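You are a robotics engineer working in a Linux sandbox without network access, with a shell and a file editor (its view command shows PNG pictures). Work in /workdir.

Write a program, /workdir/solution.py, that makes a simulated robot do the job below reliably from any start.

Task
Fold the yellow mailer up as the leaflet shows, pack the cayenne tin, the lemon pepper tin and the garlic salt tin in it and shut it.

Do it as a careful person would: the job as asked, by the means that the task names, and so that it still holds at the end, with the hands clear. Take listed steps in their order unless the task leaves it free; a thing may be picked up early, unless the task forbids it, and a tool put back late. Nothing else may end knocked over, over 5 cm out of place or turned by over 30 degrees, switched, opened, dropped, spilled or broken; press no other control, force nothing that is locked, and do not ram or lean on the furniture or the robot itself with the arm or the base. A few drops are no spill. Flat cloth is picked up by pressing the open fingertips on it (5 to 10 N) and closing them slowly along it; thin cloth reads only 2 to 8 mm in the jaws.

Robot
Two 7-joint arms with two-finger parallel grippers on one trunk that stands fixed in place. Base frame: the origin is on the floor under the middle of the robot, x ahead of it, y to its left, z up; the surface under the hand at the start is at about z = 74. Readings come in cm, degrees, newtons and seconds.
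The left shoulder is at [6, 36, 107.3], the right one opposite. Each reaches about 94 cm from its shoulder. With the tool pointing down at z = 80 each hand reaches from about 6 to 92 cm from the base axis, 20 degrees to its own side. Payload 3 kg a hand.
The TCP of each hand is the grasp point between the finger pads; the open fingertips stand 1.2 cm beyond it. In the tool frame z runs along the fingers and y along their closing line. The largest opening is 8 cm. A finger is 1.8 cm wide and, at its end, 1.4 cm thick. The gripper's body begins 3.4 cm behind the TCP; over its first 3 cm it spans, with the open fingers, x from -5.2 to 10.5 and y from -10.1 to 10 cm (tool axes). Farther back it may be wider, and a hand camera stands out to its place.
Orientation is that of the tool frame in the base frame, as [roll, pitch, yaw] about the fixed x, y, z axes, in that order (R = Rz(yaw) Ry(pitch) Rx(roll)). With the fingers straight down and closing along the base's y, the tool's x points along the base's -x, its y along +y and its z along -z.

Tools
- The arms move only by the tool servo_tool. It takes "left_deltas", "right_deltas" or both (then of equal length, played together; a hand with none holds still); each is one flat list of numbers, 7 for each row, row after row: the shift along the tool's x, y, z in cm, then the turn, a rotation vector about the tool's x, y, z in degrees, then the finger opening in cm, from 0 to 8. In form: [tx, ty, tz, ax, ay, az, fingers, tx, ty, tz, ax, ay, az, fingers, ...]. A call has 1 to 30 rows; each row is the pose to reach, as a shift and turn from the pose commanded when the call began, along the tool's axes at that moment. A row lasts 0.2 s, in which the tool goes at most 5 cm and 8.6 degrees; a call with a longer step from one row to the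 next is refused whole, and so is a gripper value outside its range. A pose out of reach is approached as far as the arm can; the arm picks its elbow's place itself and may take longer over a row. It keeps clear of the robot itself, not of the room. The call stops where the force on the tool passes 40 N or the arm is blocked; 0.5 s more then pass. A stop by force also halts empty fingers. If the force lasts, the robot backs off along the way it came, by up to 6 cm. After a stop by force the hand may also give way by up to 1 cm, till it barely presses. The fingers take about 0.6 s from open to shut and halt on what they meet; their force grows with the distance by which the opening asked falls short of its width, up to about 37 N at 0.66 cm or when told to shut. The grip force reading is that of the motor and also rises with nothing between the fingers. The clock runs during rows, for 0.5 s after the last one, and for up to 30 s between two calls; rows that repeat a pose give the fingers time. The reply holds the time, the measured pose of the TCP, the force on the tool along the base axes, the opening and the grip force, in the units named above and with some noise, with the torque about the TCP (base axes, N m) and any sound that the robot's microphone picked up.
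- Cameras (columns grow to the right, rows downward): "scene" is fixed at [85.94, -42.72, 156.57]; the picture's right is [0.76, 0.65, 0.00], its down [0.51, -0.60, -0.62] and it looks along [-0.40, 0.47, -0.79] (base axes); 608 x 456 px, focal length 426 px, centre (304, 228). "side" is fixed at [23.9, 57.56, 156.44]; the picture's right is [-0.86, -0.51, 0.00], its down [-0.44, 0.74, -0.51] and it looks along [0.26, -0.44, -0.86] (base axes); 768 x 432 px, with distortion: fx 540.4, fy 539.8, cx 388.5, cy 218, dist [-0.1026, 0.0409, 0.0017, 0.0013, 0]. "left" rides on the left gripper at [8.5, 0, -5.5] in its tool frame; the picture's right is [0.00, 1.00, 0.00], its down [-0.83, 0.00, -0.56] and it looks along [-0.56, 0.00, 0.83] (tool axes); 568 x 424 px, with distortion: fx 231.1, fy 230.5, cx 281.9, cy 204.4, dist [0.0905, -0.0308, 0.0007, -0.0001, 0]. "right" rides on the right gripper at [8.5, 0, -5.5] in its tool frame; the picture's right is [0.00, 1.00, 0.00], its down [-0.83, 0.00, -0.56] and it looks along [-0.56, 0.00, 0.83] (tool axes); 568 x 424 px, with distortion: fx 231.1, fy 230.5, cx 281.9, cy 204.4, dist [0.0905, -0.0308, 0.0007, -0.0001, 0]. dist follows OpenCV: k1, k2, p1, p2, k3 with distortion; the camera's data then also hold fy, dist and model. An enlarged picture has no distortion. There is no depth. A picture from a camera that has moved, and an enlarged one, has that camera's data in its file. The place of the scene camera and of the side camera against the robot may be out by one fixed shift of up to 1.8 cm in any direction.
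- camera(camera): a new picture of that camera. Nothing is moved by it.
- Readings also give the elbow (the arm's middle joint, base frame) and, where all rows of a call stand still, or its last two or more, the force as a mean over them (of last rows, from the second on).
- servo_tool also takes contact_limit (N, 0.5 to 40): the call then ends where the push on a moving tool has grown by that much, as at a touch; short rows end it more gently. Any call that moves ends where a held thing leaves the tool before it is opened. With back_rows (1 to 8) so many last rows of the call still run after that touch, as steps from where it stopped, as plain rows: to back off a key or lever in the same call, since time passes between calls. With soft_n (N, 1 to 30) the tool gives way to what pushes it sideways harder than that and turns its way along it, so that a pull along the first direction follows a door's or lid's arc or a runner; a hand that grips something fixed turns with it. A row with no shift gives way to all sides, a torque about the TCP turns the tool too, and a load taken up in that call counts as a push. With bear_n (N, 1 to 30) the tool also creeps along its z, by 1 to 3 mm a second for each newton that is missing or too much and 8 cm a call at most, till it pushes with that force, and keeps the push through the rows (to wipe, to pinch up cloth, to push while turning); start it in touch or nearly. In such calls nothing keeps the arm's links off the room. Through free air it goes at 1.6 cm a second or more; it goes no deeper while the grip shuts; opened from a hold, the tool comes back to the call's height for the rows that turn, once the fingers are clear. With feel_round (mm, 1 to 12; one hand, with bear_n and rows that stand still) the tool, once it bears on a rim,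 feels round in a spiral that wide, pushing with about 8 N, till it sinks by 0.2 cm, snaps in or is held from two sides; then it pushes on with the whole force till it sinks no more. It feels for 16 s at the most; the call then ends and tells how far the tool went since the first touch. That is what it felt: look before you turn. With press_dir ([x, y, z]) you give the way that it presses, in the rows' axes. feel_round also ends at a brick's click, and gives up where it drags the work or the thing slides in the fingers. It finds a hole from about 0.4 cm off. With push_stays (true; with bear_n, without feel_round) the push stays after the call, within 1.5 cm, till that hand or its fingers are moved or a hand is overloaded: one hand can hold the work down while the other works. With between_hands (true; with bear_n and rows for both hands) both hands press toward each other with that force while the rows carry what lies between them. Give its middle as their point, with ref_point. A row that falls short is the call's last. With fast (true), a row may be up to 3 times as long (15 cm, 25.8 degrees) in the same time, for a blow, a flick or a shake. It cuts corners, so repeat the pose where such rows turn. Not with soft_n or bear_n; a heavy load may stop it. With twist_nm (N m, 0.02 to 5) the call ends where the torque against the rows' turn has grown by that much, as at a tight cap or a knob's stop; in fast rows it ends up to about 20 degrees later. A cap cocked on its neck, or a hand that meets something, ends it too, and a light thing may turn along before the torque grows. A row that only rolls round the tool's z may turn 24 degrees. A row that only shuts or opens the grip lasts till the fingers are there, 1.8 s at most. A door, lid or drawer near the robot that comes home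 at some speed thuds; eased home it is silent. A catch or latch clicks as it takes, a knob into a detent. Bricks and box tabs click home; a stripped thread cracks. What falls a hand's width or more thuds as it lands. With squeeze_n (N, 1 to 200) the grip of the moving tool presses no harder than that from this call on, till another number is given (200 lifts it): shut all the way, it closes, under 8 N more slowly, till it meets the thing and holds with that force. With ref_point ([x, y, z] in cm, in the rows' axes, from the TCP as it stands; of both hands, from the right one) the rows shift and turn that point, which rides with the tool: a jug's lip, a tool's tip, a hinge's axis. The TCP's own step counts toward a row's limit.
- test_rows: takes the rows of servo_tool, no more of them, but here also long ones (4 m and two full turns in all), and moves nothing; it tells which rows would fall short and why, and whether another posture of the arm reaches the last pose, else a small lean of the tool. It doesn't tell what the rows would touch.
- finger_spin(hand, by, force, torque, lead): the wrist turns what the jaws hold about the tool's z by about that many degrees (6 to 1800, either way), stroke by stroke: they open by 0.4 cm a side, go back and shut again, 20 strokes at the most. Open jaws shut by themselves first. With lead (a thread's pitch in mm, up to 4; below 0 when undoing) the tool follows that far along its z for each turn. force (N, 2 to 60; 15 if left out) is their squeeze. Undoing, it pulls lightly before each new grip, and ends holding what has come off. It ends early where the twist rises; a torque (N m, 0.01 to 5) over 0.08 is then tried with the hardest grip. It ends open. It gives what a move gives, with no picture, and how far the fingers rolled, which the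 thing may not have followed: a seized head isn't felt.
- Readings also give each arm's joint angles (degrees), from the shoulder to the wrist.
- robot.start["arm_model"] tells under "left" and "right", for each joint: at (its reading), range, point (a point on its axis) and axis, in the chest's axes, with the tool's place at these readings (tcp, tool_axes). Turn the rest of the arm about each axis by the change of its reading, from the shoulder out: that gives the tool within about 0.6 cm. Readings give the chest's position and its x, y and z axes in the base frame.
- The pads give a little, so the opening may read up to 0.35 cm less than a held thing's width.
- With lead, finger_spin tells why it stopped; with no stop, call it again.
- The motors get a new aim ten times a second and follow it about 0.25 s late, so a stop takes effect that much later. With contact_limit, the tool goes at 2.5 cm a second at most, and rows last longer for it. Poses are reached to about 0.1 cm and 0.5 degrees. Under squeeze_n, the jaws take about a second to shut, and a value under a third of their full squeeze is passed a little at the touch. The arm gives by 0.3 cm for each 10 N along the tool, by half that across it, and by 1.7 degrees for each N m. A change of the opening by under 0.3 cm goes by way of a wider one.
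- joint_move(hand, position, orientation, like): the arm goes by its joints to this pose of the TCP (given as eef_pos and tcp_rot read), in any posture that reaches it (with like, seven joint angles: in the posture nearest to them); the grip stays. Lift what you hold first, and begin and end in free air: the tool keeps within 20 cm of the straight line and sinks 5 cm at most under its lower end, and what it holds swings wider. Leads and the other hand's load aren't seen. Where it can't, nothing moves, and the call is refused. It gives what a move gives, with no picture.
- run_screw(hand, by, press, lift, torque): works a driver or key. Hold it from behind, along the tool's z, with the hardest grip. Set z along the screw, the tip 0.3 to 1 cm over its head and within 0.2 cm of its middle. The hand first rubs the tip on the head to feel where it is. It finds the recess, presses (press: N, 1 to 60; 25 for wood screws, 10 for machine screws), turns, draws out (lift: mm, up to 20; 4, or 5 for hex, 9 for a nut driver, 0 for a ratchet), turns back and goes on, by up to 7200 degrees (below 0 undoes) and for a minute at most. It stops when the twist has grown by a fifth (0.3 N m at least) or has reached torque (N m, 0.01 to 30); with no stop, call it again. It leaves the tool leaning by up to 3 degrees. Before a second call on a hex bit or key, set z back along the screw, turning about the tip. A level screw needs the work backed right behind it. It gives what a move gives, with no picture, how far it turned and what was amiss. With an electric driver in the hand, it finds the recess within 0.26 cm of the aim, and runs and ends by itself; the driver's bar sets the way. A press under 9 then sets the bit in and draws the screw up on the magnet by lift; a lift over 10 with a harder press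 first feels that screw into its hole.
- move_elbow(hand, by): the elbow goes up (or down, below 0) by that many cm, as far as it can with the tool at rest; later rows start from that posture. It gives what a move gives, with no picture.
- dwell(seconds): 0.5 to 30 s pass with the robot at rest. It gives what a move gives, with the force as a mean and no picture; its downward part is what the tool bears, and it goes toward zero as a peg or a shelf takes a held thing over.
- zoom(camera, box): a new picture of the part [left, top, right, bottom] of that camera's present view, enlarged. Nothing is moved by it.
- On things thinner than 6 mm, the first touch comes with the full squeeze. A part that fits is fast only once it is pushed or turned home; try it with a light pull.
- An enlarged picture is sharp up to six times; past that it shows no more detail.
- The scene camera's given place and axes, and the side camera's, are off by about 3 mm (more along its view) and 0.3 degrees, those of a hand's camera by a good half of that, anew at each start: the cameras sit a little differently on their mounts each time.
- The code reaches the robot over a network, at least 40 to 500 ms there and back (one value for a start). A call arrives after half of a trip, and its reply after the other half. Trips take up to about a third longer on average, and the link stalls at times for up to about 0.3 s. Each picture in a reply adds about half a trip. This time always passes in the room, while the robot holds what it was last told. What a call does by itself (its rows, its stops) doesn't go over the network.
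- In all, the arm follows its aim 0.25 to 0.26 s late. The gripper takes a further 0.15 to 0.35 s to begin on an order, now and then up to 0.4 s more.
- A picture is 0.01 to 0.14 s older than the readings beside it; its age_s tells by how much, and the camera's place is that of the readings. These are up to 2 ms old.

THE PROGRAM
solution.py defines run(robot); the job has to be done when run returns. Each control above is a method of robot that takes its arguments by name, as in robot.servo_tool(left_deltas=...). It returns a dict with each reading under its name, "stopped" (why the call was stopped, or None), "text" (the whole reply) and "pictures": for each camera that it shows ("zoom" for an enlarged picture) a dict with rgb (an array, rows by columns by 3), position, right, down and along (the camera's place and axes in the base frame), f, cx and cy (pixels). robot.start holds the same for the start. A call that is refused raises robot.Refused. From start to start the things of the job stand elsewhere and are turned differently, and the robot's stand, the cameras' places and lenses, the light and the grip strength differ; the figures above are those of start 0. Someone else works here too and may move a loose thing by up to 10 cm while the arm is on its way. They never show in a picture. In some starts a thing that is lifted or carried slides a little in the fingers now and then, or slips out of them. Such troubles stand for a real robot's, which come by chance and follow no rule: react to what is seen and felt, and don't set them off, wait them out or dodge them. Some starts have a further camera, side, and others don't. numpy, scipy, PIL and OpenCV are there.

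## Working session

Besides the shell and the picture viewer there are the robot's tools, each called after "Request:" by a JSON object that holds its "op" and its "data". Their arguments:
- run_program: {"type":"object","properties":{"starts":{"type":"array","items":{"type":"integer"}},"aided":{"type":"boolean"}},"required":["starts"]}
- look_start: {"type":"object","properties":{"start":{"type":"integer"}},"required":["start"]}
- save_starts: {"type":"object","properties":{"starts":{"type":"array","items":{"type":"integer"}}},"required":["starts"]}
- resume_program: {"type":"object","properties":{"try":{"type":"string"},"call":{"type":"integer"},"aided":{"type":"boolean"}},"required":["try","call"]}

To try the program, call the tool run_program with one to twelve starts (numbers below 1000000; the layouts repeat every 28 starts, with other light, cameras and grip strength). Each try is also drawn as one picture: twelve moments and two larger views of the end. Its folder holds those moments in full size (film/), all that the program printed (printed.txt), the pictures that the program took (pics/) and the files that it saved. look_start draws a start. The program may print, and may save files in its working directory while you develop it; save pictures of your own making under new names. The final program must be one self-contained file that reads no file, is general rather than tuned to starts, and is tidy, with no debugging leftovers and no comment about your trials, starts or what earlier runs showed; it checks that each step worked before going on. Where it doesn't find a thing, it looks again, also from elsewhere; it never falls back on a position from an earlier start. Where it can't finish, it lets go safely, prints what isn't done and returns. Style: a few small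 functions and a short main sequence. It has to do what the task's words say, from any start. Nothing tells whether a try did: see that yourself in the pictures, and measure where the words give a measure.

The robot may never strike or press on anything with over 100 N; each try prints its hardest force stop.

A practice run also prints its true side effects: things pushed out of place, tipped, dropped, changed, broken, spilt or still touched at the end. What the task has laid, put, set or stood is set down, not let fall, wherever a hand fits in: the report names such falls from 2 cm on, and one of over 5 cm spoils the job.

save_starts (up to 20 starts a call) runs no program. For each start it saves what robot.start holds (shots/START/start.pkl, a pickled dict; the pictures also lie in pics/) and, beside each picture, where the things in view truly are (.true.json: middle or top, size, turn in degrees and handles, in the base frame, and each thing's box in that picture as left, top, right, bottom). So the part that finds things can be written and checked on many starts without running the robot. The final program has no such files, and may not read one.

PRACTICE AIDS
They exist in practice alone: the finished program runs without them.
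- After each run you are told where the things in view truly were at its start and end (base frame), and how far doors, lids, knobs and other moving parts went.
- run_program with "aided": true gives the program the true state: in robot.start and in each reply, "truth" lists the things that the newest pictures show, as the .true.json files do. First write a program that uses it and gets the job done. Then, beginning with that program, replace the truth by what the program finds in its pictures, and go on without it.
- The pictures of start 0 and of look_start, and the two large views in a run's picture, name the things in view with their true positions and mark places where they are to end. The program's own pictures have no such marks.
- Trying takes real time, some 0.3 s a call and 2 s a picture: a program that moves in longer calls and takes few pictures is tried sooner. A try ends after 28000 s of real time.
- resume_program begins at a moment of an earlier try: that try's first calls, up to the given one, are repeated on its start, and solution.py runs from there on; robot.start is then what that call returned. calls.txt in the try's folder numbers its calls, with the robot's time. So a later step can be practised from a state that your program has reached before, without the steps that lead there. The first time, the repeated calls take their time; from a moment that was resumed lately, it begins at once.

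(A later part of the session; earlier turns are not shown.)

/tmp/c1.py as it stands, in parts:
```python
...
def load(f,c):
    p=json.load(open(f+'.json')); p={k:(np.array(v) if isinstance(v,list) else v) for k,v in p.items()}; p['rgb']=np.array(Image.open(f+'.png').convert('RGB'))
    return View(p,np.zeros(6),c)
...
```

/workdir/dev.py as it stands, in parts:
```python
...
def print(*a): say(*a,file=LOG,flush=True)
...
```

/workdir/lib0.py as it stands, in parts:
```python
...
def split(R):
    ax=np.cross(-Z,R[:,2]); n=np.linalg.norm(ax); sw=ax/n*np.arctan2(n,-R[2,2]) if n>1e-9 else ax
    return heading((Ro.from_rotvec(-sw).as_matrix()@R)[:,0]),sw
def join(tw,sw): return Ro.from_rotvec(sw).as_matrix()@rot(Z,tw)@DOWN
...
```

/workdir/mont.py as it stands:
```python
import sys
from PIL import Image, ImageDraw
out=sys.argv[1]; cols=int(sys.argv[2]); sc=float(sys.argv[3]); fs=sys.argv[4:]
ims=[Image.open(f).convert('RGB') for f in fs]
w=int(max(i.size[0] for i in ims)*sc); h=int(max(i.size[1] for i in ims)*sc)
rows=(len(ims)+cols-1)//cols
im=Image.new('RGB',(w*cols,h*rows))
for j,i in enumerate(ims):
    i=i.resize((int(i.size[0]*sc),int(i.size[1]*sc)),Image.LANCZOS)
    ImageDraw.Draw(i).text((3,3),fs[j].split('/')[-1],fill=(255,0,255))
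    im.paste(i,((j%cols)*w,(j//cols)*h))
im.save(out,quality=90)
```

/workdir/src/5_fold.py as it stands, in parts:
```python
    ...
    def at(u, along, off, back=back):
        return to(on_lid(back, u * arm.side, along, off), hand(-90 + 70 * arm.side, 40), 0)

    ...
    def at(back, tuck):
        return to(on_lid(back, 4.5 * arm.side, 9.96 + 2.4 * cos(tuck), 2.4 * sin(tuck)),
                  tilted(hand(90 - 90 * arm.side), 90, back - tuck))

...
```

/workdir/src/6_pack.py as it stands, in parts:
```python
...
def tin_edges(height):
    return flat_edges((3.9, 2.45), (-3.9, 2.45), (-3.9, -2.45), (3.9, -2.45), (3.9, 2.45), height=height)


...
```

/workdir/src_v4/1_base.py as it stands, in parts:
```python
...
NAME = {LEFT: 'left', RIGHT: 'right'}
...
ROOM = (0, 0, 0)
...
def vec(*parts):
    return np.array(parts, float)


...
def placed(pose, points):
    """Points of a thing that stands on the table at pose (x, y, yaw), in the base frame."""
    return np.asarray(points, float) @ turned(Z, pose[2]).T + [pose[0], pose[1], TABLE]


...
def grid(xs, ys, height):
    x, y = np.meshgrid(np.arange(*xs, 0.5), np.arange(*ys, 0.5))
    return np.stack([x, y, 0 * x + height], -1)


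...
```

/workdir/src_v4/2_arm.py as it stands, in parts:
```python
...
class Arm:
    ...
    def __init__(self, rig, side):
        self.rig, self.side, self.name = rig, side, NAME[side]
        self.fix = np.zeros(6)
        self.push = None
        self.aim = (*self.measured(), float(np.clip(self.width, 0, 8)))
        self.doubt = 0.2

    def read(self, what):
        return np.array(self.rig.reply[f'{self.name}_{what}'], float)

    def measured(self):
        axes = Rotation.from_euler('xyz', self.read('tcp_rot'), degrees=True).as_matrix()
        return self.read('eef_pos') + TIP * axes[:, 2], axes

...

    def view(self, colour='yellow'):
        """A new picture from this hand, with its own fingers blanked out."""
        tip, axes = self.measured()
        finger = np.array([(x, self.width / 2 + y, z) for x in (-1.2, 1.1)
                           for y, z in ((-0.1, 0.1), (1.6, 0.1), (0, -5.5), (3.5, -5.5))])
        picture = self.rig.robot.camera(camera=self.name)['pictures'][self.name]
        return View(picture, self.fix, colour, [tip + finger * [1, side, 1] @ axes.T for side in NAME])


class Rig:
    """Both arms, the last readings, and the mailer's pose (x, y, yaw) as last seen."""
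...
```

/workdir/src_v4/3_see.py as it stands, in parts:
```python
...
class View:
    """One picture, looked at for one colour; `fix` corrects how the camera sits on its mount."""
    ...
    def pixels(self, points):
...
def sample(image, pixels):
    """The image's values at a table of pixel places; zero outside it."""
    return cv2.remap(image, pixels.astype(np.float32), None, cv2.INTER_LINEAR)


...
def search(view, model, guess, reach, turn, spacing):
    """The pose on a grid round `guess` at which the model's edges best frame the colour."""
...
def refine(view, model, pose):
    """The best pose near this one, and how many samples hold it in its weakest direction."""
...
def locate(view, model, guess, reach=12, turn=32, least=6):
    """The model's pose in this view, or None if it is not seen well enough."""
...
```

View /tmp/e.png

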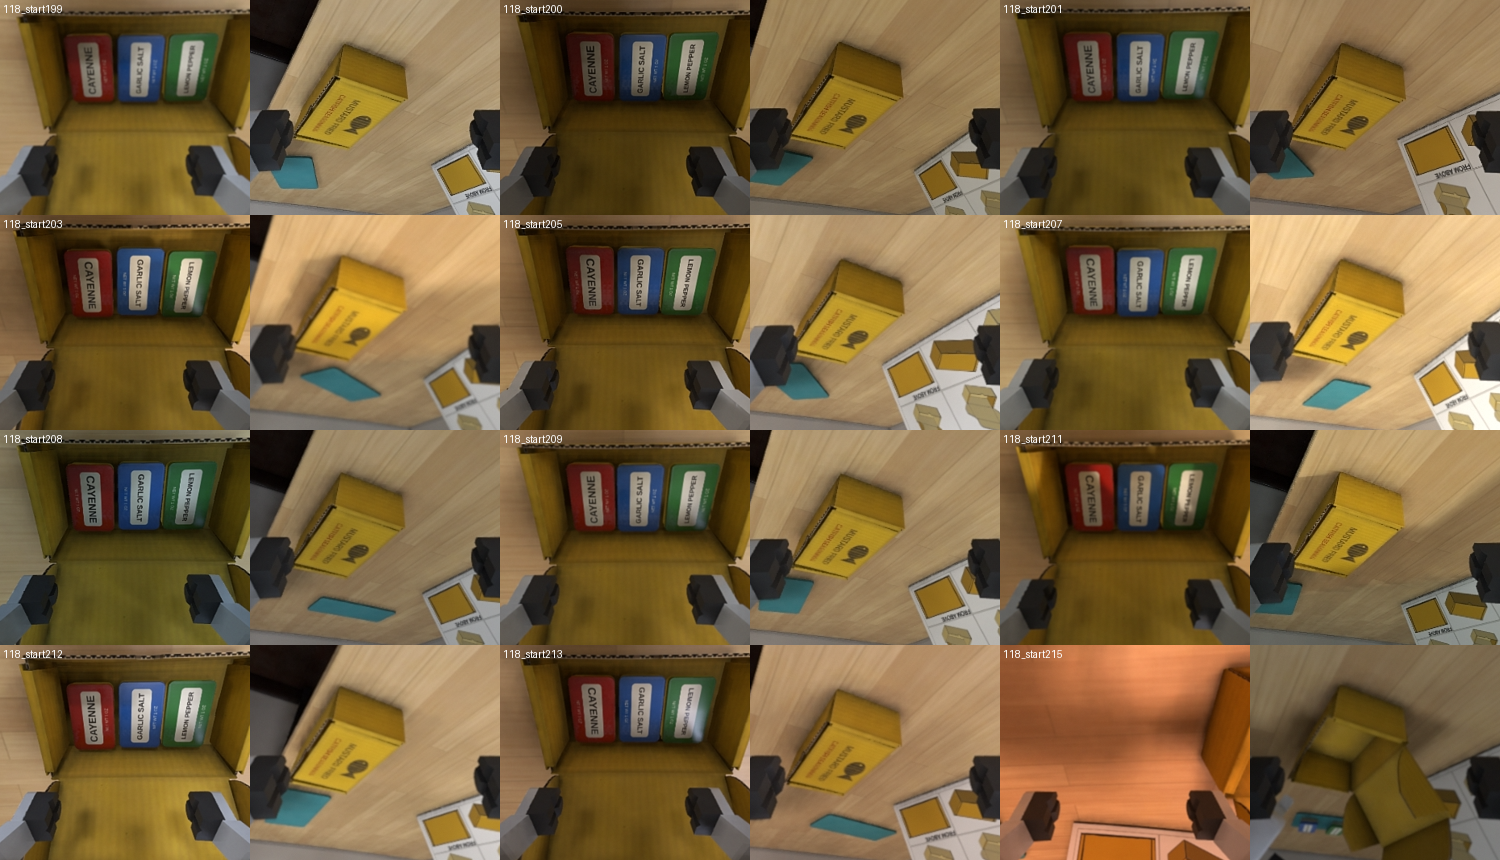

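```bash
cd /workdir && cat > /tmp/c2.py <<'E'
import glob,numpy as np,re
from PIL import Image
seen={}
for d in sorted(glob.glob('runs/*_start*'))+sorted(glob.glob('shots/*')):
    s=int(re.search(r'(\d+)$',d)[1])
    if glob.glob(d+'/pics/000_right.png'): seen[s]=d
print(len(seen))
ims=[np.array(Image.open(f'{d}/pics/000_{c}.png').convert('RGB')).astype(float) for s,d in seen.items() for c in('left','right')]
print(set(i.shape for i in ims))
A=np.array([i for i in ims if i.shape==ims[0].shape])
m=A.mean(0); n=A/(A.sum(-1,keepdims=True)+10); sd=n.std(0).sum(-1)
Image.fromarray(np.hstack([m,np.repeat(np.clip(sd*1500,0,255)[...,None],3,-1)]).astype(np.uint8)).save('/tmp/m.png')
E
python3 /tmp/c2.py; ls shots/3 shots/3/pics; grep -h -o '"f": [0-9.]*, "cx": [0-9.]*, "cy": [0-9.]*' runs/11[78]*/pics/000_right.json | sort | uniq -c
```

```text
78
{(424, 568, 3)}
shots/3:
pics
start.pkl

shots/3/pics:
000_left.json
000_left.png
000_left.true.json
000_right.json
000_right.png
000_right.true.json
000_scene.json
000_scene.png
000_scene.true.json
000_side.json
000_side.png
000_side.true.json
     24 "f": 231.1, "cx": 281.9, "cy": 204.4
```

View /tmp/m.png

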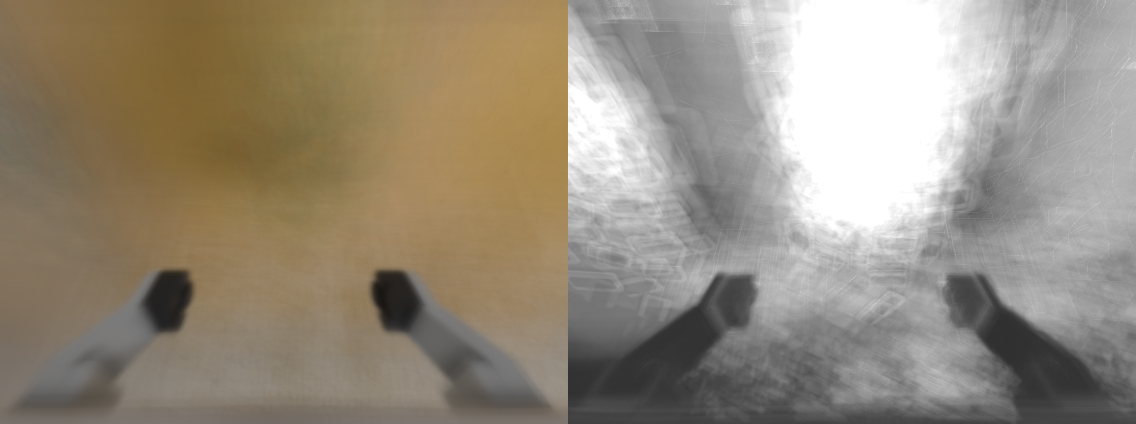

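```bash
cd /workdir && cat > /tmp/c3.py <<'E'
import glob,numpy as np,re,json,sys,pickle
from PIL import Image
sys.path.insert(0,'/workdir')
from final_v5 import *
seen={}
for d in sorted(glob.glob('runs/*_start*'))+sorted(glob.glob('shots/*')):
    s=int(re.search(r'(\d+)$',d)[1])
    if glob.glob(d+'/pics/000_right.png'): seen[s]=d
rows=[]
for s,d in seen.items():
  for c in('left','right'):
    im=np.array(Image.open(f'{d}/pics/000_{c}.png').convert('RGB')).astype(float)
    a=im[330:346,105:125].reshape(-1,3); b=im[330:346,440:460].reshape(-1,3)
    a=np.median(a,0); b=np.median(b,0)
    rows.append((s,c,a[0]/a[1],a[2]/a[1],b[0]/b[1],b[2]/b[1],a[1],b[1]))
rows.sort(key=lambda r:r[2])
for r in rows[:10]+rows[len(rows)//2-1:len(rows)//2+1]+rows[-14:]: print(r[0],r[1],np.round(r[2:],2))
R=np.array([r[2:] for r in rows]); print(np.median(R,0),R.std(0))
# tool-frame place of that patch
st=pickle.load(open('shots/3/start.pkl','rb')); print(st.keys()); 
E
python3 /tmp/c3.py; ls runs/106_start*/pics | head; du -sh runs; df -h . | tail -1
```

```text
13 right [  0.84   1.08   0.85   1.07 109.    97.  ]
208 right [  0.87   1.1    0.87   1.1  117.    92.  ]
16 left [  0.92   1.09   0.93   1.09 138.   111.  ]
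6 right [ 0.94  1.02  0.93  1.01 94.   73.  ]
19 left [  0.94   1.07   0.98   1.02 125.   132.  ]
10 right [ 0.95  1.04  0.92  1.05 97.   92.  ]
10 left [  0.95   1.06   0.96   1.03 130.    99.  ]
153 left [  0.96   1.01   0.96   0.98 134.   104.  ]
16 right [  0.96   1.12   0.96   1.1  135.   105.  ]
177 left [  0.96   1.07   0.96   1.06 161.   120.  ]
194 right [ 1.01  0.97  1.    0.99 96.   93.  ]
170 left [ 1.01  0.94  1.01  0.92 95.   95.  ]
172 right [  1.07   0.97   1.06   0.97 139.   100.  ]
167 left [  1.08   0.91   1.06   0.92 117.    84.  ]
192 right [  1.08   0.9    1.08   0.9  118.   101.  ]
162 left [ 1.09  0.9   1.03  0.93 92.   88.  ]
3 left [  1.09   0.98   1.1    0.93 167.   115.  ]
8 left [  1.09   0.92   1.08   0.91 120.    99.  ]
166 right [  1.09   0.95   1.08   0.95 109.    95.  ]
154 left [  1.1    0.88   1.04   0.93 104.    94.  ]
5 left [  1.1    0.93   1.05   0.96 152.   110.  ]
103 right [  1.1    0.95   1.09   0.96 107.    93.  ]
162 right [  1.11   0.89   1.08   0.93 102.    92.  ]
166 left [  1.12   0.94   1.09   0.94 136.   144.  ]
198 right [ 1.13  0.94  1.1   0.94 78.   79.  ]
215 right [  1.39   0.83   1.39   0.8  115.    95.  ]
[  1.01047149   0.9851052    1.01081365   0.97752525 118.5
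  98.        ] [ 0.05250889  0.0476758   0.05154459  0.0420394  19.95966383 13.54005794]
dict_keys(['stopped', 'text', 'time', 'left_eef_pos', 'left_tcp_rot', 'left_force', 'left_moment', 'left_grip_width', 'left_finger_force', 'left_joint angles', 'left_elbow', 'right_eef_pos', 'right_tcp_rot', 'right_force', 'right_moment', 'right_grip_width', 'right_finger_force', 'right_joint angles', 'right_elbow', 'chest position', 'chest axes', 'pictures', 'arm_model'])
3.6G	runs
/dev/vda        252G  5.1G   77G   7% /ls: cannot access 'runs/106_start*/pics': No such file or directory
```

Request:
{"op": "save_starts", "data": {"starts": [1000,1001,1002,1003,1004,1005,1006,1007,1008,1009,1010,1011,1012,1013,1014,1015,1016,1017,1018,1019]}}

```text
shots/1000: start.pkl, pics/000_scene.true.json, pics/000_right.true.json, pics/000_left.true.json, pics/000_side.true.json
shots/1001: start.pkl, pics/000_scene.true.json, pics/000_right.true.json, pics/000_left.true.json, pics/000_side.true.json
shots/1002: start.pkl, pics/000_scene.true.json, pics/000_right.true.json, pics/000_left.true.json, pics/000_side.true.json
shots/1003: start.pkl, pics/000_scene.true.json, pics/000_right.true.json, pics/000_left.true.json, pics/000_side.true.json
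shots/1004: start.pkl, pics/000_scene.true.json, pics/000_right.true.json, pics/000_left.true.json, pics/000_side.true.json
shots/1005: start.pkl, pics/000_scene.true.json, pics/000_right.true.json, pics/000_left.true.json, pics/000_side.true.json
shots/1006: start.pkl, pics/000_scene.true.json, pics/000_right.true.json, pics/000_left.true.json, pics/000_side.true.json
shots/1007: start.pkl, pics/000_scene.true.json, pics/000_right.true.json, pics/000_left.true.json, pics/000_side.true.json
shots/1008: start.pkl, pics/000_scene.true.json, pics/000_right.true.json, pics/000_left.true.json, pics/000_side.true.json
shots/1009: start.pkl, pics/000_scene.true.json, pics/000_right.true.json, pics/000_left.true.json, pics/000_side.true.json
shots/1010: start.pkl, pics/000_scene.true.json, pics/000_right.true.json, pics/000_left.true.json, pics/000_side.true.json
shots/1011: start.pkl, pics/000_scene.true.json, pics/000_right.true.json, pics/000_left.true.json, pics/000_side.true.json
shots/1012: start.pkl, pics/000_scene.true.json, pics/000_right.true.json, pics/000_left.true.json, pics/000_side.true.json
shots/1013: start.pkl, pics/000_scene.true.json, pics/000_right.true.json, pics/000_left.true.json, pics/000_side.true.json
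shots/1014: start.pkl, pics/000_scene.true.json, pics/000_right.true.json, pics/000_left.true.json, pics/000_side.true.json
shots/1015: start.pkl, pics/000_scene.true.json, pics/000_right.true.json, pics/000_left.true.json, pics/000_side.true.json
shots/1016: start.pkl, pics/000_scene.true.json, pics/000_right.true.json, pics/000_left.true.json, pics/000_side.true.json
shots/1017: start.pkl, pics/000_scene.true.json, pics/000_right.true.json, pics/000_left.true.json, pics/000_side.true.json
shots/1018: start.pkl, pics/000_scene.true.json, pics/000_right.true.json, pics/000_left.true.json, pics/000_side.true.json
shots/1019: start.pkl, pics/000_scene.true.json, pics/000_right.true.json, pics/000_left.true.json, pics/000_side.true.json
```

```bash
cd /workdir; ls runs/*/pics/000_right.png | awk -F/ '{print $2}' | awk -F_ '{print $1}' | uniq -c
```

```text
     12 108
      4 109
     12 110
      1 111
      1 112
      1 113
      1 114
      2 115
      3 116
     12 117
     12 118
```

Request:
{"op": "save_starts", "data": {"starts": [1020,1021,1022,1023,1024,1025,1026,1027,1028,1029,1030,1031,1032,1033,1034,1035,1036,1037,1038,1039]}}

```text
shots/1020: start.pkl, pics/000_scene.true.json, pics/000_right.true.json, pics/000_left.true.json, pics/000_side.true.json
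shots/1021: start.pkl, pics/000_scene.true.json, pics/000_right.true.json, pics/000_left.true.json, pics/000_side.true.json
shots/1022: start.pkl, pics/000_scene.true.json, pics/000_right.true.json, pics/000_left.true.json, pics/000_side.true.json
shots/1023: start.pkl, pics/000_scene.true.json, pics/000_right.true.json, pics/000_left.true.json, pics/000_side.true.json
shots/1024: start.pkl, pics/000_scene.true.json, pics/000_right.true.json, pics/000_left.true.json, pics/000_side.true.json
shots/1025: start.pkl, pics/000_scene.true.json, pics/000_right.true.json, pics/000_left.true.json, pics/000_side.true.json
shots/1026: start.pkl, pics/000_scene.true.json, pics/000_right.true.json, pics/000_left.true.json, pics/000_side.true.json
shots/1027: start.pkl, pics/000_scene.true.json, pics/000_right.true.json, pics/000_left.true.json, pics/000_side.true.json
shots/1028: start.pkl, pics/000_scene.true.json, pics/000_right.true.json, pics/000_left.true.json, pics/000_side.true.json
shots/1029: start.pkl, pics/000_scene.true.json, pics/000_right.true.json, pics/000_left.true.json, pics/000_side.true.json
shots/1030: start.pkl, pics/000_scene.true.json, pics/000_right.true.json, pics/000_left.true.json, pics/000_side.true.json
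shots/1031: start.pkl, pics/000_scene.true.json, pics/000_right.true.json, pics/000_left.true.json, pics/000_side.true.json
shots/1032: start.pkl, pics/000_scene.true.json, pics/000_right.true.json, pics/000_left.true.json, pics/000_side.true.json
shots/1033: start.pkl, pics/000_scene.true.json, pics/000_right.true.json, pics/000_left.true.json, pics/000_side.true.json
shots/1034: start.pkl, pics/000_scene.true.json, pics/000_right.true.json, pics/000_left.true.json, pics/000_side.true.json
shots/1035: start.pkl, pics/000_scene.true.json, pics/000_right.true.json, pics/000_left.true.json, pics/000_side.true.json
shots/1036: start.pkl, pics/000_scene.true.json, pics/000_right.true.json, pics/000_left.true.json, pics/000_side.true.json
shots/1037: start.pkl, pics/000_scene.true.json, pics/000_right.true.json, pics/000_left.true.json, pics/000_side.true.json
shots/1038: start.pkl, pics/000_scene.true.json, pics/000_right.true.json, pics/000_left.true.json, pics/000_side.true.json
shots/1039: start.pkl, pics/000_scene.true.json, pics/000_right.true.json, pics/000_left.true.json, pics/000_side.true.json
```

Request:
{"op": "save_starts", "data": {"starts": [1040,1041,1042,1043,1044,1045,1046,1047,1048,1049,1050,1051,1052,1053,1054,1055,1056,1057,1058,1059]}}

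```text
shots/1040: start.pkl, pics/000_scene.true.json, pics/000_right.true.json, pics/000_left.true.json, pics/000_side.true.json
shots/1041: start.pkl, pics/000_scene.true.json, pics/000_right.true.json, pics/000_left.true.json, pics/000_side.true.json
shots/1042: start.pkl, pics/000_scene.true.json, pics/000_right.true.json, pics/000_left.true.json, pics/000_side.true.json
shots/1043: start.pkl, pics/000_scene.true.json, pics/000_right.true.json, pics/000_left.true.json, pics/000_side.true.json
shots/1044: start.pkl, pics/000_scene.true.json, pics/000_right.true.json, pics/000_left.true.json, pics/000_side.true.json
shots/1045: start.pkl, pics/000_scene.true.json, pics/000_right.true.json, pics/000_left.true.json, pics/000_side.true.json
shots/1046: start.pkl, pics/000_scene.true.json, pics/000_right.true.json, pics/000_left.true.json, pics/000_side.true.json
shots/1047: start.pkl, pics/000_scene.true.json, pics/000_right.true.json, pics/000_left.true.json, pics/000_side.true.json
shots/1048: start.pkl, pics/000_scene.true.json, pics/000_right.true.json, pics/000_left.true.json, pics/000_side.true.json
shots/1049: start.pkl, pics/000_scene.true.json, pics/000_right.true.json, pics/000_left.true.json, pics/000_side.true.json
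shots/1050: start.pkl, pics/000_scene.true.json, pics/000_right.true.json, pics/000_left.true.json, pics/000_side.true.json
shots/1051: start.pkl, pics/000_scene.true.json, pics/000_right.true.json, pics/000_left.true.json, pics/000_side.true.json
shots/1052: start.pkl, pics/000_scene.true.json, pics/000_right.true.json, pics/000_left.true.json, pics/000_side.true.json
shots/1053: start.pkl, pics/000_scene.true.json, pics/000_right.true.json, pics/000_left.true.json, pics/000_side.true.json
shots/1054: start.pkl, pics/000_scene.true.json, pics/000_right.true.json, pics/000_left.true.json, pics/000_side.true.json
shots/1055: start.pkl, pics/000_scene.true.json, pics/000_right.true.json, pics/000_left.true.json, pics/000_side.true.json
shots/1056: start.pkl, pics/000_scene.true.json, pics/000_right.true.json, pics/000_left.true.json, pics/000_side.true.json
shots/1057: start.pkl, pics/000_scene.true.json, pics/000_right.true.json, pics/000_left.true.json, pics/000_side.true.json
shots/1058: start.pkl, pics/000_scene.true.json, pics/000_right.true.json, pics/000_left.true.json, pics/000_side.true.json
shots/1059: start.pkl, pics/000_scene.true.json, pics/000_right.true.json, pics/000_left.true.json, pics/000_side.true.json
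```

Request:
{"op": "save_starts", "data": {"starts": [1060,1061,1062,1063,1064,1065,1066,1067,1068,1069,1070,1071,1072,1073,1074,1075,1076,1077,1078,1079]}}

```text
shots/1060: start.pkl, pics/000_scene.true.json, pics/000_right.true.json, pics/000_left.true.json, pics/000_side.true.json
shots/1061: start.pkl, pics/000_scene.true.json, pics/000_right.true.json, pics/000_left.true.json, pics/000_side.true.json
shots/1062: start.pkl, pics/000_scene.true.json, pics/000_right.true.json, pics/000_left.true.json, pics/000_side.true.json
shots/1063: start.pkl, pics/000_scene.true.json, pics/000_right.true.json, pics/000_left.true.json, pics/000_side.true.json
shots/1064: start.pkl, pics/000_scene.true.json, pics/000_right.true.json, pics/000_left.true.json, pics/000_side.true.json
shots/1065: start.pkl, pics/000_scene.true.json, pics/000_right.true.json, pics/000_left.true.json, pics/000_side.true.json
shots/1066: start.pkl, pics/000_scene.true.json, pics/000_right.true.json, pics/000_left.true.json, pics/000_side.true.json
shots/1067: start.pkl, pics/000_scene.true.json, pics/000_right.true.json, pics/000_left.true.json, pics/000_side.true.json
shots/1068: start.pkl, pics/000_scene.true.json, pics/000_right.true.json, pics/000_left.true.json, pics/000_side.true.json
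shots/1069: start.pkl, pics/000_scene.true.json, pics/000_right.true.json, pics/000_left.true.json, pics/000_side.true.json
shots/1070: start.pkl, pics/000_scene.true.json, pics/000_right.true.json, pics/000_left.true.json, pics/000_side.true.json
shots/1071: start.pkl, pics/000_scene.true.json, pics/000_right.true.json, pics/000_left.true.json, pics/000_side.true.json
shots/1072: start.pkl, pics/000_scene.true.json, pics/000_right.true.json, pics/000_left.true.json, pics/000_side.true.json
shots/1073: start.pkl, pics/000_scene.true.json, pics/000_right.true.json, pics/000_left.true.json, pics/000_side.true.json
shots/1074: start.pkl, pics/000_scene.true.json, pics/000_right.true.json, pics/000_left.true.json, pics/000_side.true.json
shots/1075: start.pkl, pics/000_scene.true.json, pics/000_right.true.json, pics/000_left.true.json, pics/000_side.true.json
shots/1076: start.pkl, pics/000_scene.true.json, pics/000_right.true.json, pics/000_left.true.json, pics/000_side.true.json
shots/1077: start.pkl, pics/000_scene.true.json, pics/000_right.true.json, pics/000_left.true.json, pics/000_side.true.json
shots/1078: start.pkl, pics/000_scene.true.json, pics/000_right.true.json, pics/000_left.true.json, pics/000_side.true.json
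shots/1079: start.pkl, pics/000_scene.true.json, pics/000_right.true.json, pics/000_left.true.json, pics/000_side.true.json
```

Request:
{"op": "save_starts", "data": {"starts": [1080,1081,1082,1083,1084,1085,1086,1087,1088,1089,1090,1091,1092,1093,1094,1095,1096,1097,1098,1099]}}

```text
shots/1080: start.pkl, pics/000_scene.true.json, pics/000_right.true.json, pics/000_left.true.json, pics/000_side.true.json
shots/1081: start.pkl, pics/000_scene.true.json, pics/000_right.true.json, pics/000_left.true.json, pics/000_side.true.json
shots/1082: start.pkl, pics/000_scene.true.json, pics/000_right.true.json, pics/000_left.true.json, pics/000_side.true.json
shots/1083: start.pkl, pics/000_scene.true.json, pics/000_right.true.json, pics/000_left.true.json, pics/000_side.true.json
shots/1084: start.pkl, pics/000_scene.true.json, pics/000_right.true.json, pics/000_left.true.json, pics/000_side.true.json
shots/1085: start.pkl, pics/000_scene.true.json, pics/000_right.true.json, pics/000_left.true.json, pics/000_side.true.json
shots/1086: start.pkl, pics/000_scene.true.json, pics/000_right.true.json, pics/000_left.true.json, pics/000_side.true.json
shots/1087: start.pkl, pics/000_scene.true.json, pics/000_right.true.json, pics/000_left.true.json, pics/000_side.true.json
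shots/1088: start.pkl, pics/000_scene.true.json, pics/000_right.true.json, pics/000_left.true.json, pics/000_side.true.json
shots/1089: start.pkl, pics/000_scene.true.json, pics/000_right.true.json, pics/000_left.true.json, pics/000_side.true.json
shots/1090: start.pkl, pics/000_scene.true.json, pics/000_right.true.json, pics/000_left.true.json, pics/000_side.true.json
shots/1091: start.pkl, pics/000_scene.true.json, pics/000_right.true.json, pics/000_left.true.json, pics/000_side.true.json
shots/1092: start.pkl, pics/000_scene.true.json, pics/000_right.true.json, pics/000_left.true.json, pics/000_side.true.json
shots/1093: start.pkl, pics/000_scene.true.json, pics/000_right.true.json, pics/000_left.true.json, pics/000_side.true.json
shots/1094: start.pkl, pics/000_scene.true.json, pics/000_right.true.json, pics/000_left.true.json, pics/000_side.true.json
shots/1095: start.pkl, pics/000_scene.true.json, pics/000_right.true.json, pics/000_left.true.json, pics/000_side.true.json
shots/1096: start.pkl, pics/000_scene.true.json, pics/000_right.true.json, pics/000_left.true.json, pics/000_side.true.json
shots/1097: start.pkl, pics/000_scene.true.json, pics/000_right.true.json, pics/000_left.true.json, pics/000_side.true.json
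shots/1098: start.pkl, pics/000_scene.true.json, pics/000_right.true.json, pics/000_left.true.json, pics/000_side.true.json
shots/1099: start.pkl, pics/000_scene.true.json, pics/000_right.true.json, pics/000_left.true.json, pics/000_side.true.json
```

Request:
{"op": "save_starts", "data": {"starts": [1100,1101,1102,1103,1104,1105,1106,1107,1108,1109,1110,1111,1112,1113,1114,1115,1116,1117,1118,1119]}}

```text
shots/1100: start.pkl, pics/000_scene.true.json, pics/000_right.true.json, pics/000_left.true.json, pics/000_side.true.json
shots/1101: start.pkl, pics/000_scene.true.json, pics/000_right.true.json, pics/000_left.true.json, pics/000_side.true.json
shots/1102: start.pkl, pics/000_scene.true.json, pics/000_right.true.json, pics/000_left.true.json, pics/000_side.true.json
shots/1103: start.pkl, pics/000_scene.true.json, pics/000_right.true.json, pics/000_left.true.json, pics/000_side.true.json
shots/1104: start.pkl, pics/000_scene.true.json, pics/000_right.true.json, pics/000_left.true.json, pics/000_side.true.json
shots/1105: start.pkl, pics/000_scene.true.json, pics/000_right.true.json, pics/000_left.true.json, pics/000_side.true.json
shots/1106: start.pkl, pics/000_scene.true.json, pics/000_right.true.json, pics/000_left.true.json, pics/000_side.true.json
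shots/1107: start.pkl, pics/000_scene.true.json, pics/000_right.true.json, pics/000_left.true.json, pics/000_side.true.json
shots/1108: start.pkl, pics/000_scene.true.json, pics/000_right.true.json, pics/000_left.true.json, pics/000_side.true.json
shots/1109: start.pkl, pics/000_scene.true.json, pics/000_right.true.json, pics/000_left.true.json, pics/000_side.true.json
shots/1110: start.pkl, pics/000_scene.true.json, pics/000_right.true.json, pics/000_left.true.json, pics/000_side.true.json
shots/1111: start.pkl, pics/000_scene.true.json, pics/000_right.true.json, pics/000_left.true.json, pics/000_side.true.json
shots/1112: start.pkl, pics/000_scene.true.json, pics/000_right.true.json, pics/000_left.true.json, pics/000_side.true.json
shots/1113: start.pkl, pics/000_scene.true.json, pics/000_right.true.json, pics/000_left.true.json, pics/000_side.true.json
shots/1114: start.pkl, pics/000_scene.true.json, pics/000_right.true.json, pics/000_left.true.json, pics/000_side.true.json
shots/1115: start.pkl, pics/000_scene.true.json, pics/000_right.true.json, pics/000_left.true.json, pics/000_side.true.json
shots/1116: start.pkl, pics/000_scene.true.json, pics/000_right.true.json, pics/000_left.true.json, pics/000_side.true.json
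shots/1117: start.pkl, pics/000_scene.true.json, pics/000_right.true.json, pics/000_left.true.json, pics/000_side.true.json
shots/1118: start.pkl, pics/000_scene.true.json, pics/000_right.true.json, pics/000_left.true.json, pics/000_side.true.json
shots/1119: start.pkl, pics/000_scene.true.json, pics/000_right.true.json, pics/000_left.true.json, pics/000_side.true.json
```

```bash
cd /workdir; python3 /tmp/c3.py | grep -v dict_keys
```

```text
13 right [  0.84   1.08   0.85   1.07 109.    97.  ]
208 right [  0.87   1.1    0.87   1.1  117.    92.  ]
1023 right [  0.91   1.1    0.9    1.09 125.   109.  ]
16 left [  0.92   1.09   0.93   1.09 138.   111.  ]
1090 left [  0.92   1.09   0.94   1.05 113.    83.  ]
6 right [ 0.94  1.02  0.93  1.01 94.   73.  ]
1103 right [ 0.94  1.    0.95  1.   96.   78.  ]
1017 right [  0.94   1.06   0.94   1.06 146.   113.  ]
1026 left [  0.94   1.05   0.95   1.03 111.5   87.  ]
1021 left [  0.94   1.05   0.97   0.98 157.   119.  ]
1109 right [ 1.01  0.97  1.01  0.96 88.   75.  ]
200 left [ 1.01  0.97  1.03  0.95 87.   74.  ]
162 right [  1.11   0.89   1.08   0.93 102.    92.  ]
1012 right [  1.11   0.9    1.09   0.92 109.    93.  ]
1027 left [  1.11   0.9    1.04   0.94 124.   101.  ]
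166 left [  1.12   0.94   1.09   0.94 136.   144.  ]
1057 right [  1.12   0.9    1.11   0.93 114.   100.  ]
198 right [ 1.13  0.94  1.1   0.94 78.   79.  ]
1061 left [ 1.13  0.97  1.13  0.95 78.   72.5 ]
1033 left [  1.13   0.93   1.06   0.99 101.    88.  ]
1117 right [ 1.14  0.88  1.12  0.89 95.   82.  ]
1046 left [  1.14   0.89   1.08   0.93 116.   131.  ]
1050 left [  1.18   0.89   1.12   0.93  98.   102.5 ]
1012 left [  1.2    0.89   1.16   0.89 100.    92.  ]
1080 right [  1.21   0.84   1.17   0.87 135.   117.  ]
215 right [  1.39   0.83   1.39   0.8  115.    95.  ]
[  1.01142894   0.98512004   1.01052632   0.98009901 118.
  97.25      ] [ 0.04870884  0.04835602  0.04456124  0.04022841 21.84969443 14.641915  ]
```

```bash
cd /workdir && cmp solution.py final_v5.py && echo same && cat mk.sh && grep -n "View(\|\.view(\|for_colour" src/*.py && ls runs | tail -2
```

```text
same
#!/bin/bash
# mk.sh [dev] : src/*.py (+ dev tail + stdin) -> solution.py
cd /workdir; cat src/[0-9]*.py > solution.py
[ "$1" = dev ] && cat dev.py - >> solution.py
python3 -m py_compile solution.py
src/2_arm.py:142:        return View(picture, self.fix, colour, [tip + finger * [1, side, 1] @ axes.T for side in NAME])
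src/3_see.py:25:    def for_colour(self, colour):
src/3_see.py:26:        return View(self.picture, self.fix, colour, self.hidden)
src/4_flat.py:9:        pose = locate(arm.view(), model, rig.pose)
src/4_flat.py:21:        view = rig.left.view()
src/4_flat.py:36:        off_table = view.for_colour('wood').at(table)[y[:, 0] > 0].mean(0) < -0.3
src/4_flat.py:38:        foot = search(view.for_colour('pale'), LEAFLET, vec(rig.pose[0] + 24, 22, 0), 18, 24, 1)
src/4_flat.py:40:        teal = np.max([v.at(table + 0.8 * Z) for v in (view.for_colour('teal'), rig.right.view('teal'))], 0)
src/4_flat.py:121:            view = arm.view()
src/5_fold.py:122:        view = arm.view()
src/5_fold.py:244:    return arm.view().at(placed(rig.pose, on_side(arm.side, grid((14.5, 17), (-4, 4), 0.3)))).mean() < 0.3
src/5_fold.py:345:        if arm.view().at(placed(arm.rig.pose, flat)).mean() < 0.3:
src/6_pack.py:16:        view = rig.right.view(colour)
src/6_pack.py:45:        view = arm.view(colour)
src/6_pack.py:46:        floor = 0.8 * (view.for_colour('teal').at(placed(tin, grid((-5, 5.1), (-4, 4.1), 0.8))).max(0).mean() > 0.3)
src/6_pack.py:58:    return arm.view(colour).at(tip + grid((-5, 5.1), (-3, 3.1), -1.3) @ axes.T)
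src/6_pack.py:132:    view, floor = rig.right.view(), placed(rig.pose, grid((-8.5, 8.6), (-4.5, 4.6), 1.9))
src/6_pack.py:133:    coloured, covered = (view.for_colour(colour).at(floor) > 0.3).sum() / 4, (view.at(floor) < -0.3).sum() / 4
src/6_pack.py:246:    return rig.left.view().at(placed(rig.pose, far_corner)).mean(1).max() < 0.3
118_start213
118_start215
```

```bash
cd /workdir && cp -r src src_v5 && python3 - <<'E'
p='src/2_arm.py'; s=open(p).read()
s=s.replace("""        self.doubt = 0.2

    def read""","""        self.doubt = 0.2
        self.gains = self.white_balance()

    def read""")
s=s.replace("""    def view(self, colour='yellow'):
""","""    def white_balance(self):
        \"\"\"Gains that undo this camera's colour cast, taken from the grey links of the fingers.\"\"\"
        tip, axes = self.measured()
        links = np.array([[(0.9, side * (self.width / 2 + y), z) for y in (0.8, 1.1, 1.4) for z in (-2.6, -2.8, -3)]
                          for side in NAME])
        view = View(self.rig.reply['pictures'][self.name], self.fix, 'pale')
        seen = sample(cv2.blur(view.picture['rgb'].astype(np.float32), (5, 5)), view.pixels(tip + links @ axes.T))
        grey = np.median(seen, 1).sum(0) + 1
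        return grey.max() / grey

    def view(self, colour='yellow'):
""")
s=s.replace("""        return View(picture, self.fix, colour, [tip""","""        picture = {**picture, 'rgb': np.minimum(picture['rgb'] * self.gains, 255)}
        return View(picture, self.fix, colour, [tip""")
open(p,'w').write(s)
E
cat src/[0-9]*.py > /tmp/cand.py && cat > /tmp/c4.py <<'E'
import glob,numpy as np,re,json,sys,pickle,types
from PIL import Image
sys.path.insert(0,'/tmp')
from cand import *
rows=[];W=set();ims=[]
for d in sorted(glob.glob('shots/*')):
    st=pickle.load(open(d+'/start.pkl','rb'))
    rig=Rig(types.SimpleNamespace(start=st))
    for a in rig.arms.values():
        W.add(round(a.width,1))
        im=st['pictures'][a.name]['rgb'].astype(np.float32)
        c=np.minimum(im*a.gains,255)
        r,g,b=cv2.split(c+1); m=(b/g>0.55)&(b/g<0.85)&(r/g>1.05)&(r/g<1.5)&(im.max(-1)<250); m[260:]=0
        if m.sum()>5000:
            w0=np.median(im[m]/(im[m][:,1:2]+1),0); w1=np.median(c[m]/(c[m][:,1:2]+1),0)
            rows.append([int(d[6:]),*a.gains,w0[0],w0[2],w1[0],w1[2]])
        if d[6:] in('13','1080','1012'):
            tip,axes=a.measured(); v=View(st['pictures'][a.name],a.fix,'pale')
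            links=np.array([[(0.9, side * (a.width / 2 + y), z) for y in (0.8, 1.1, 1.4) for z in (-2.6, -2.8, -3)] for side in NAME])
            o=c.astype(np.uint8).copy()
            for q in v.pixels(tip+links@axes.T).reshape(-1,2): cv2.circle(o,tuple(q.astype(int).tolist()),2,(255,0,255),-1)
            ims.append(np.vstack([im.astype(np.uint8),o]))
R=np.array(rows); print(len(R),W, st['pictures']['left'].keys(), st['pictures']['left']['rgb'].dtype, a.gains.dtype)
print('wood before',R[:,4:6].mean(0),R[:,4:6].std(0),R[:,4:6].min(0),R[:,4:6].max(0))
print('wood after ',R[:,6:8].mean(0),R[:,6:8].std(0),R[:,6:8].min(0),R[:,6:8].max(0))
Image.fromarray(np.hstack(ims)).resize((1704,424)).save('/tmp/m.png')
E
time python3 /tmp/c4.py
```

```text
296 {8.0} dict_keys(['position', 'right', 'down', 'along', 'f', 'cx', 'cy', 'fy', 'dist', 'model', 'age_s', 'rgb']) uint8 float32
wood before [1.22325862 0.70065912] [0.04907907 0.03318229] [1.02521014 0.6111111 ] [1.41401279 0.78658539]
wood after  [1.20732333 0.70938675] [0.01585921 0.01432949] [1.16136599 0.66590518] [1.27186108 0.76158357]
real	0m8.781s
user	0m7.815s
sys	0m0.467s
```

View /tmp/m.png

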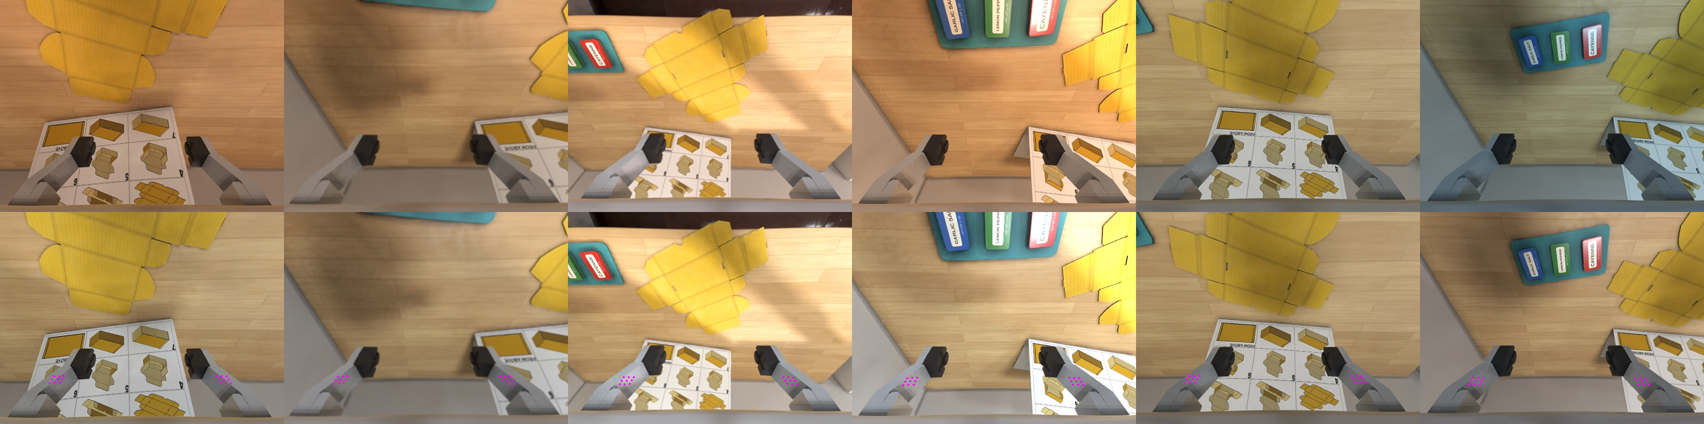

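```bash
cd /workdir && head -c 900 shots/13/pics/000_right.true.json; echo; cat > /tmp/c5.py <<'E'
import glob,numpy as np,re,json,sys,pickle,types
from PIL import Image
from multiprocessing import Pool
sys.path.insert(0,'/tmp')
from cand import *
def gains(d,c):
    im=np.array(Image.open(f'{d}/pics/000_{c}.png').convert('RGB')).astype(np.float32)
    g=np.median(im[330:346,105:125].reshape(-1,3),0)+np.median(im[330:346,440:460].reshape(-1,3),0)+1
    return g.max()/g
def load(f,c,g):
    p=json.load(open(f[:-4]+'.json')); p={k:(np.array(v) if isinstance(v,list) else v) for k,v in p.items()}; p['rgb']=np.minimum(np.array(Image.open(f).convert('RGB'))*g,255)
    return View(p,np.zeros(6),c)
def job(d):
    g=gains(d,'right'); out=[]
    fs=sorted(glob.glob(d+'/pics/*_right.png'))
    spots=[i for i,f in enumerate(fs) if np.linalg.norm(np.array(json.load(open(f[:-4]+'.json'))['position'])-[35.5,-20,108.7])<1]
    if not spots: return out
    pts=grid((26,96),(-50,42),2)
    for k,c in enumerate(('red','green','blue')):
        r=[d,c]
        for gg in (1,g):
            v=load(fs[spots[0]],c,gg)
            share=cv2.blur(np.maximum(v.at(placed(ROOM,pts)),0),(13,13)); p=pts.reshape(-1,3)[share.argmax()]
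            r+=[share.max(),share[np.linalg.norm(pts-p,axis=2)>11].max()]
        tin=search(v,tin_edges(2),vec(*p[:2],0),2.5,90,0.5)
        if len(spots)==3:
            for gg in (1,g):
                v=load(fs[spots[k]+1],c,gg); t=locate(v,tin_edges(2.4),tin,reach=8,turn=90,least=0)
                r.append(refine(v,tin_edges(2.4),t)[1])
            r.append(fs[spots[k]+1])
        else: r+=[99,99,'']
        out.append(r)
    return out
R=sum(Pool(4).map(job,[f[:-19] for f in sorted(glob.glob('runs/*/pics/000_right.png'))]),[])
for c in ('red','green','blue'):
    A=np.array([r[2:8] for r in R if r[1]==c]); print(c,len(A))
    for j,n in enumerate(['share raw','other raw','share wb','other wb','firm raw','firm wb']):
        s=np.sort(A[:,j]); print('  ',n,np.round(s[-5:] if 'other' in n else s[:6],2),round(np.median(s),2))
R.sort(key=lambda r:r[7]); print([(r[8],round(r[7],1)) for r in R[:6]])
open('/tmp/worst.txt','w').write(' '.join(r[8] for r in R[:6]))
E
nproc; time python3 /tmp/c5.py && python3 mont.py /tmp/m.png 3 0.8 $(cat /tmp/worst.txt)
```

```text
{"time_s": 0.0, "things": [{"name": "yellow mailer", "centre": [61.4, 17.6, 74.1], "size": [19.6, 10.3, 0.3], "yaw": 72.0, "tilt": 0, "foot_top_z": [74.0, 74.3], "box": [433, 117, 582, 206]}, {"name": "cayenne tin", "centre": [48.3, -11.9, 75.6], "size": [7.8, 4.9, 1.6], "yaw": -169.0, "tilt": 0, "foot_top_z": [74.8, 76.4], "box": [322, 47, 364, 120]}, {"name": "yellow mailer inside", "top": [61.0, 17.7, 74.3], "size": [15.2, 7.6], "yaw": 72.0}, {"name": "lemon pepper tin", "centre": [49.5, -20.3, 75.6], "size": [7.8, 4.9, 1.6], "yaw": -174.0, "tilt": 0, "foot_top_z": [74.8, 76.4], "box": [261, 61, 302, 127]}, {"name": "garlic salt tin", "centre": [50.8, -28.7, 75.6], "size": [7.8, 4.9, 1.6], "yaw": -168.0, "tilt":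 0, "foot_top_z": [74.8, 76.4], "box": [195, 69, 247, 136]}, {"name": "yellow mailer back wall", "centre": [53.7, 20.1, 74.1], "moves": "turns", "axis": [0.31, 0.95, 0.0], "piv
2
red 50
   share raw [0.08 0.12 0.24 0.3  0.33 0.34] 0.39
   other raw [0.06 0.06 0.06 0.07 0.56] 0.0
   share wb [0.06 0.11 0.24 0.28 0.33 0.34] 0.38
   other wb [0.04 0.05 0.05 0.06 0.07] 0.0
   firm raw [ 8.    9.25 10.54 10.69 11.21 11.95] 14.71
   firm wb [ 7.84  8.    8.07 10.55 10.7  11.62] 15.12
green 50
   share raw [0.22 0.4  0.41 0.41 0.41 0.41] 0.45
   other raw [0. 0. 0. 0. 0.] 0.0
   share wb [0.4  0.4  0.42 0.42 0.42 0.42] 0.44
   other wb [0. 0. 0. 0. 0.] 0.0
   firm raw [10.26 10.33 10.43 10.72 11.9  11.9 ] 14.41
   firm wb [ 9.32 10.26 10.72 11.9  11.9  11.92] 14.46
blue 50
   share raw [0.15 0.32 0.33 0.35 0.36 0.36] 0.41
   other raw [0. 0. 0. 0. 0.] 0.0
   share wb [0.38 0.39 0.39 0.39 0.39 0.4 ] 0.43
   other wb [0. 0. 0. 0. 0.] 0.0
   firm raw [ 8.94 10.17 10.3  10.76 12.17 12.78] 14.35
   firm wb [10.36 11.13 11.3  11.88 11.91 12.17] 14.36
[('runs/117_start195/pics/247_right.png', np.float64(7.8)), ('runs/110_start167/pics/259_right.png', np.float64(8.0)), ('runs/117_start198/pics/247_right.png', np.float64(8.1)), ('runs/117_start195/pics/273_right.png', np.float64(9.3)), ('runs/110_start165/pics/271_right.png', np.float64(10.3)), ('runs/108_start157/pics/326_right.png', np.float64(10.4))]
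real	0m12.387s
user	0m21.681s
sys	0m0.871s
```

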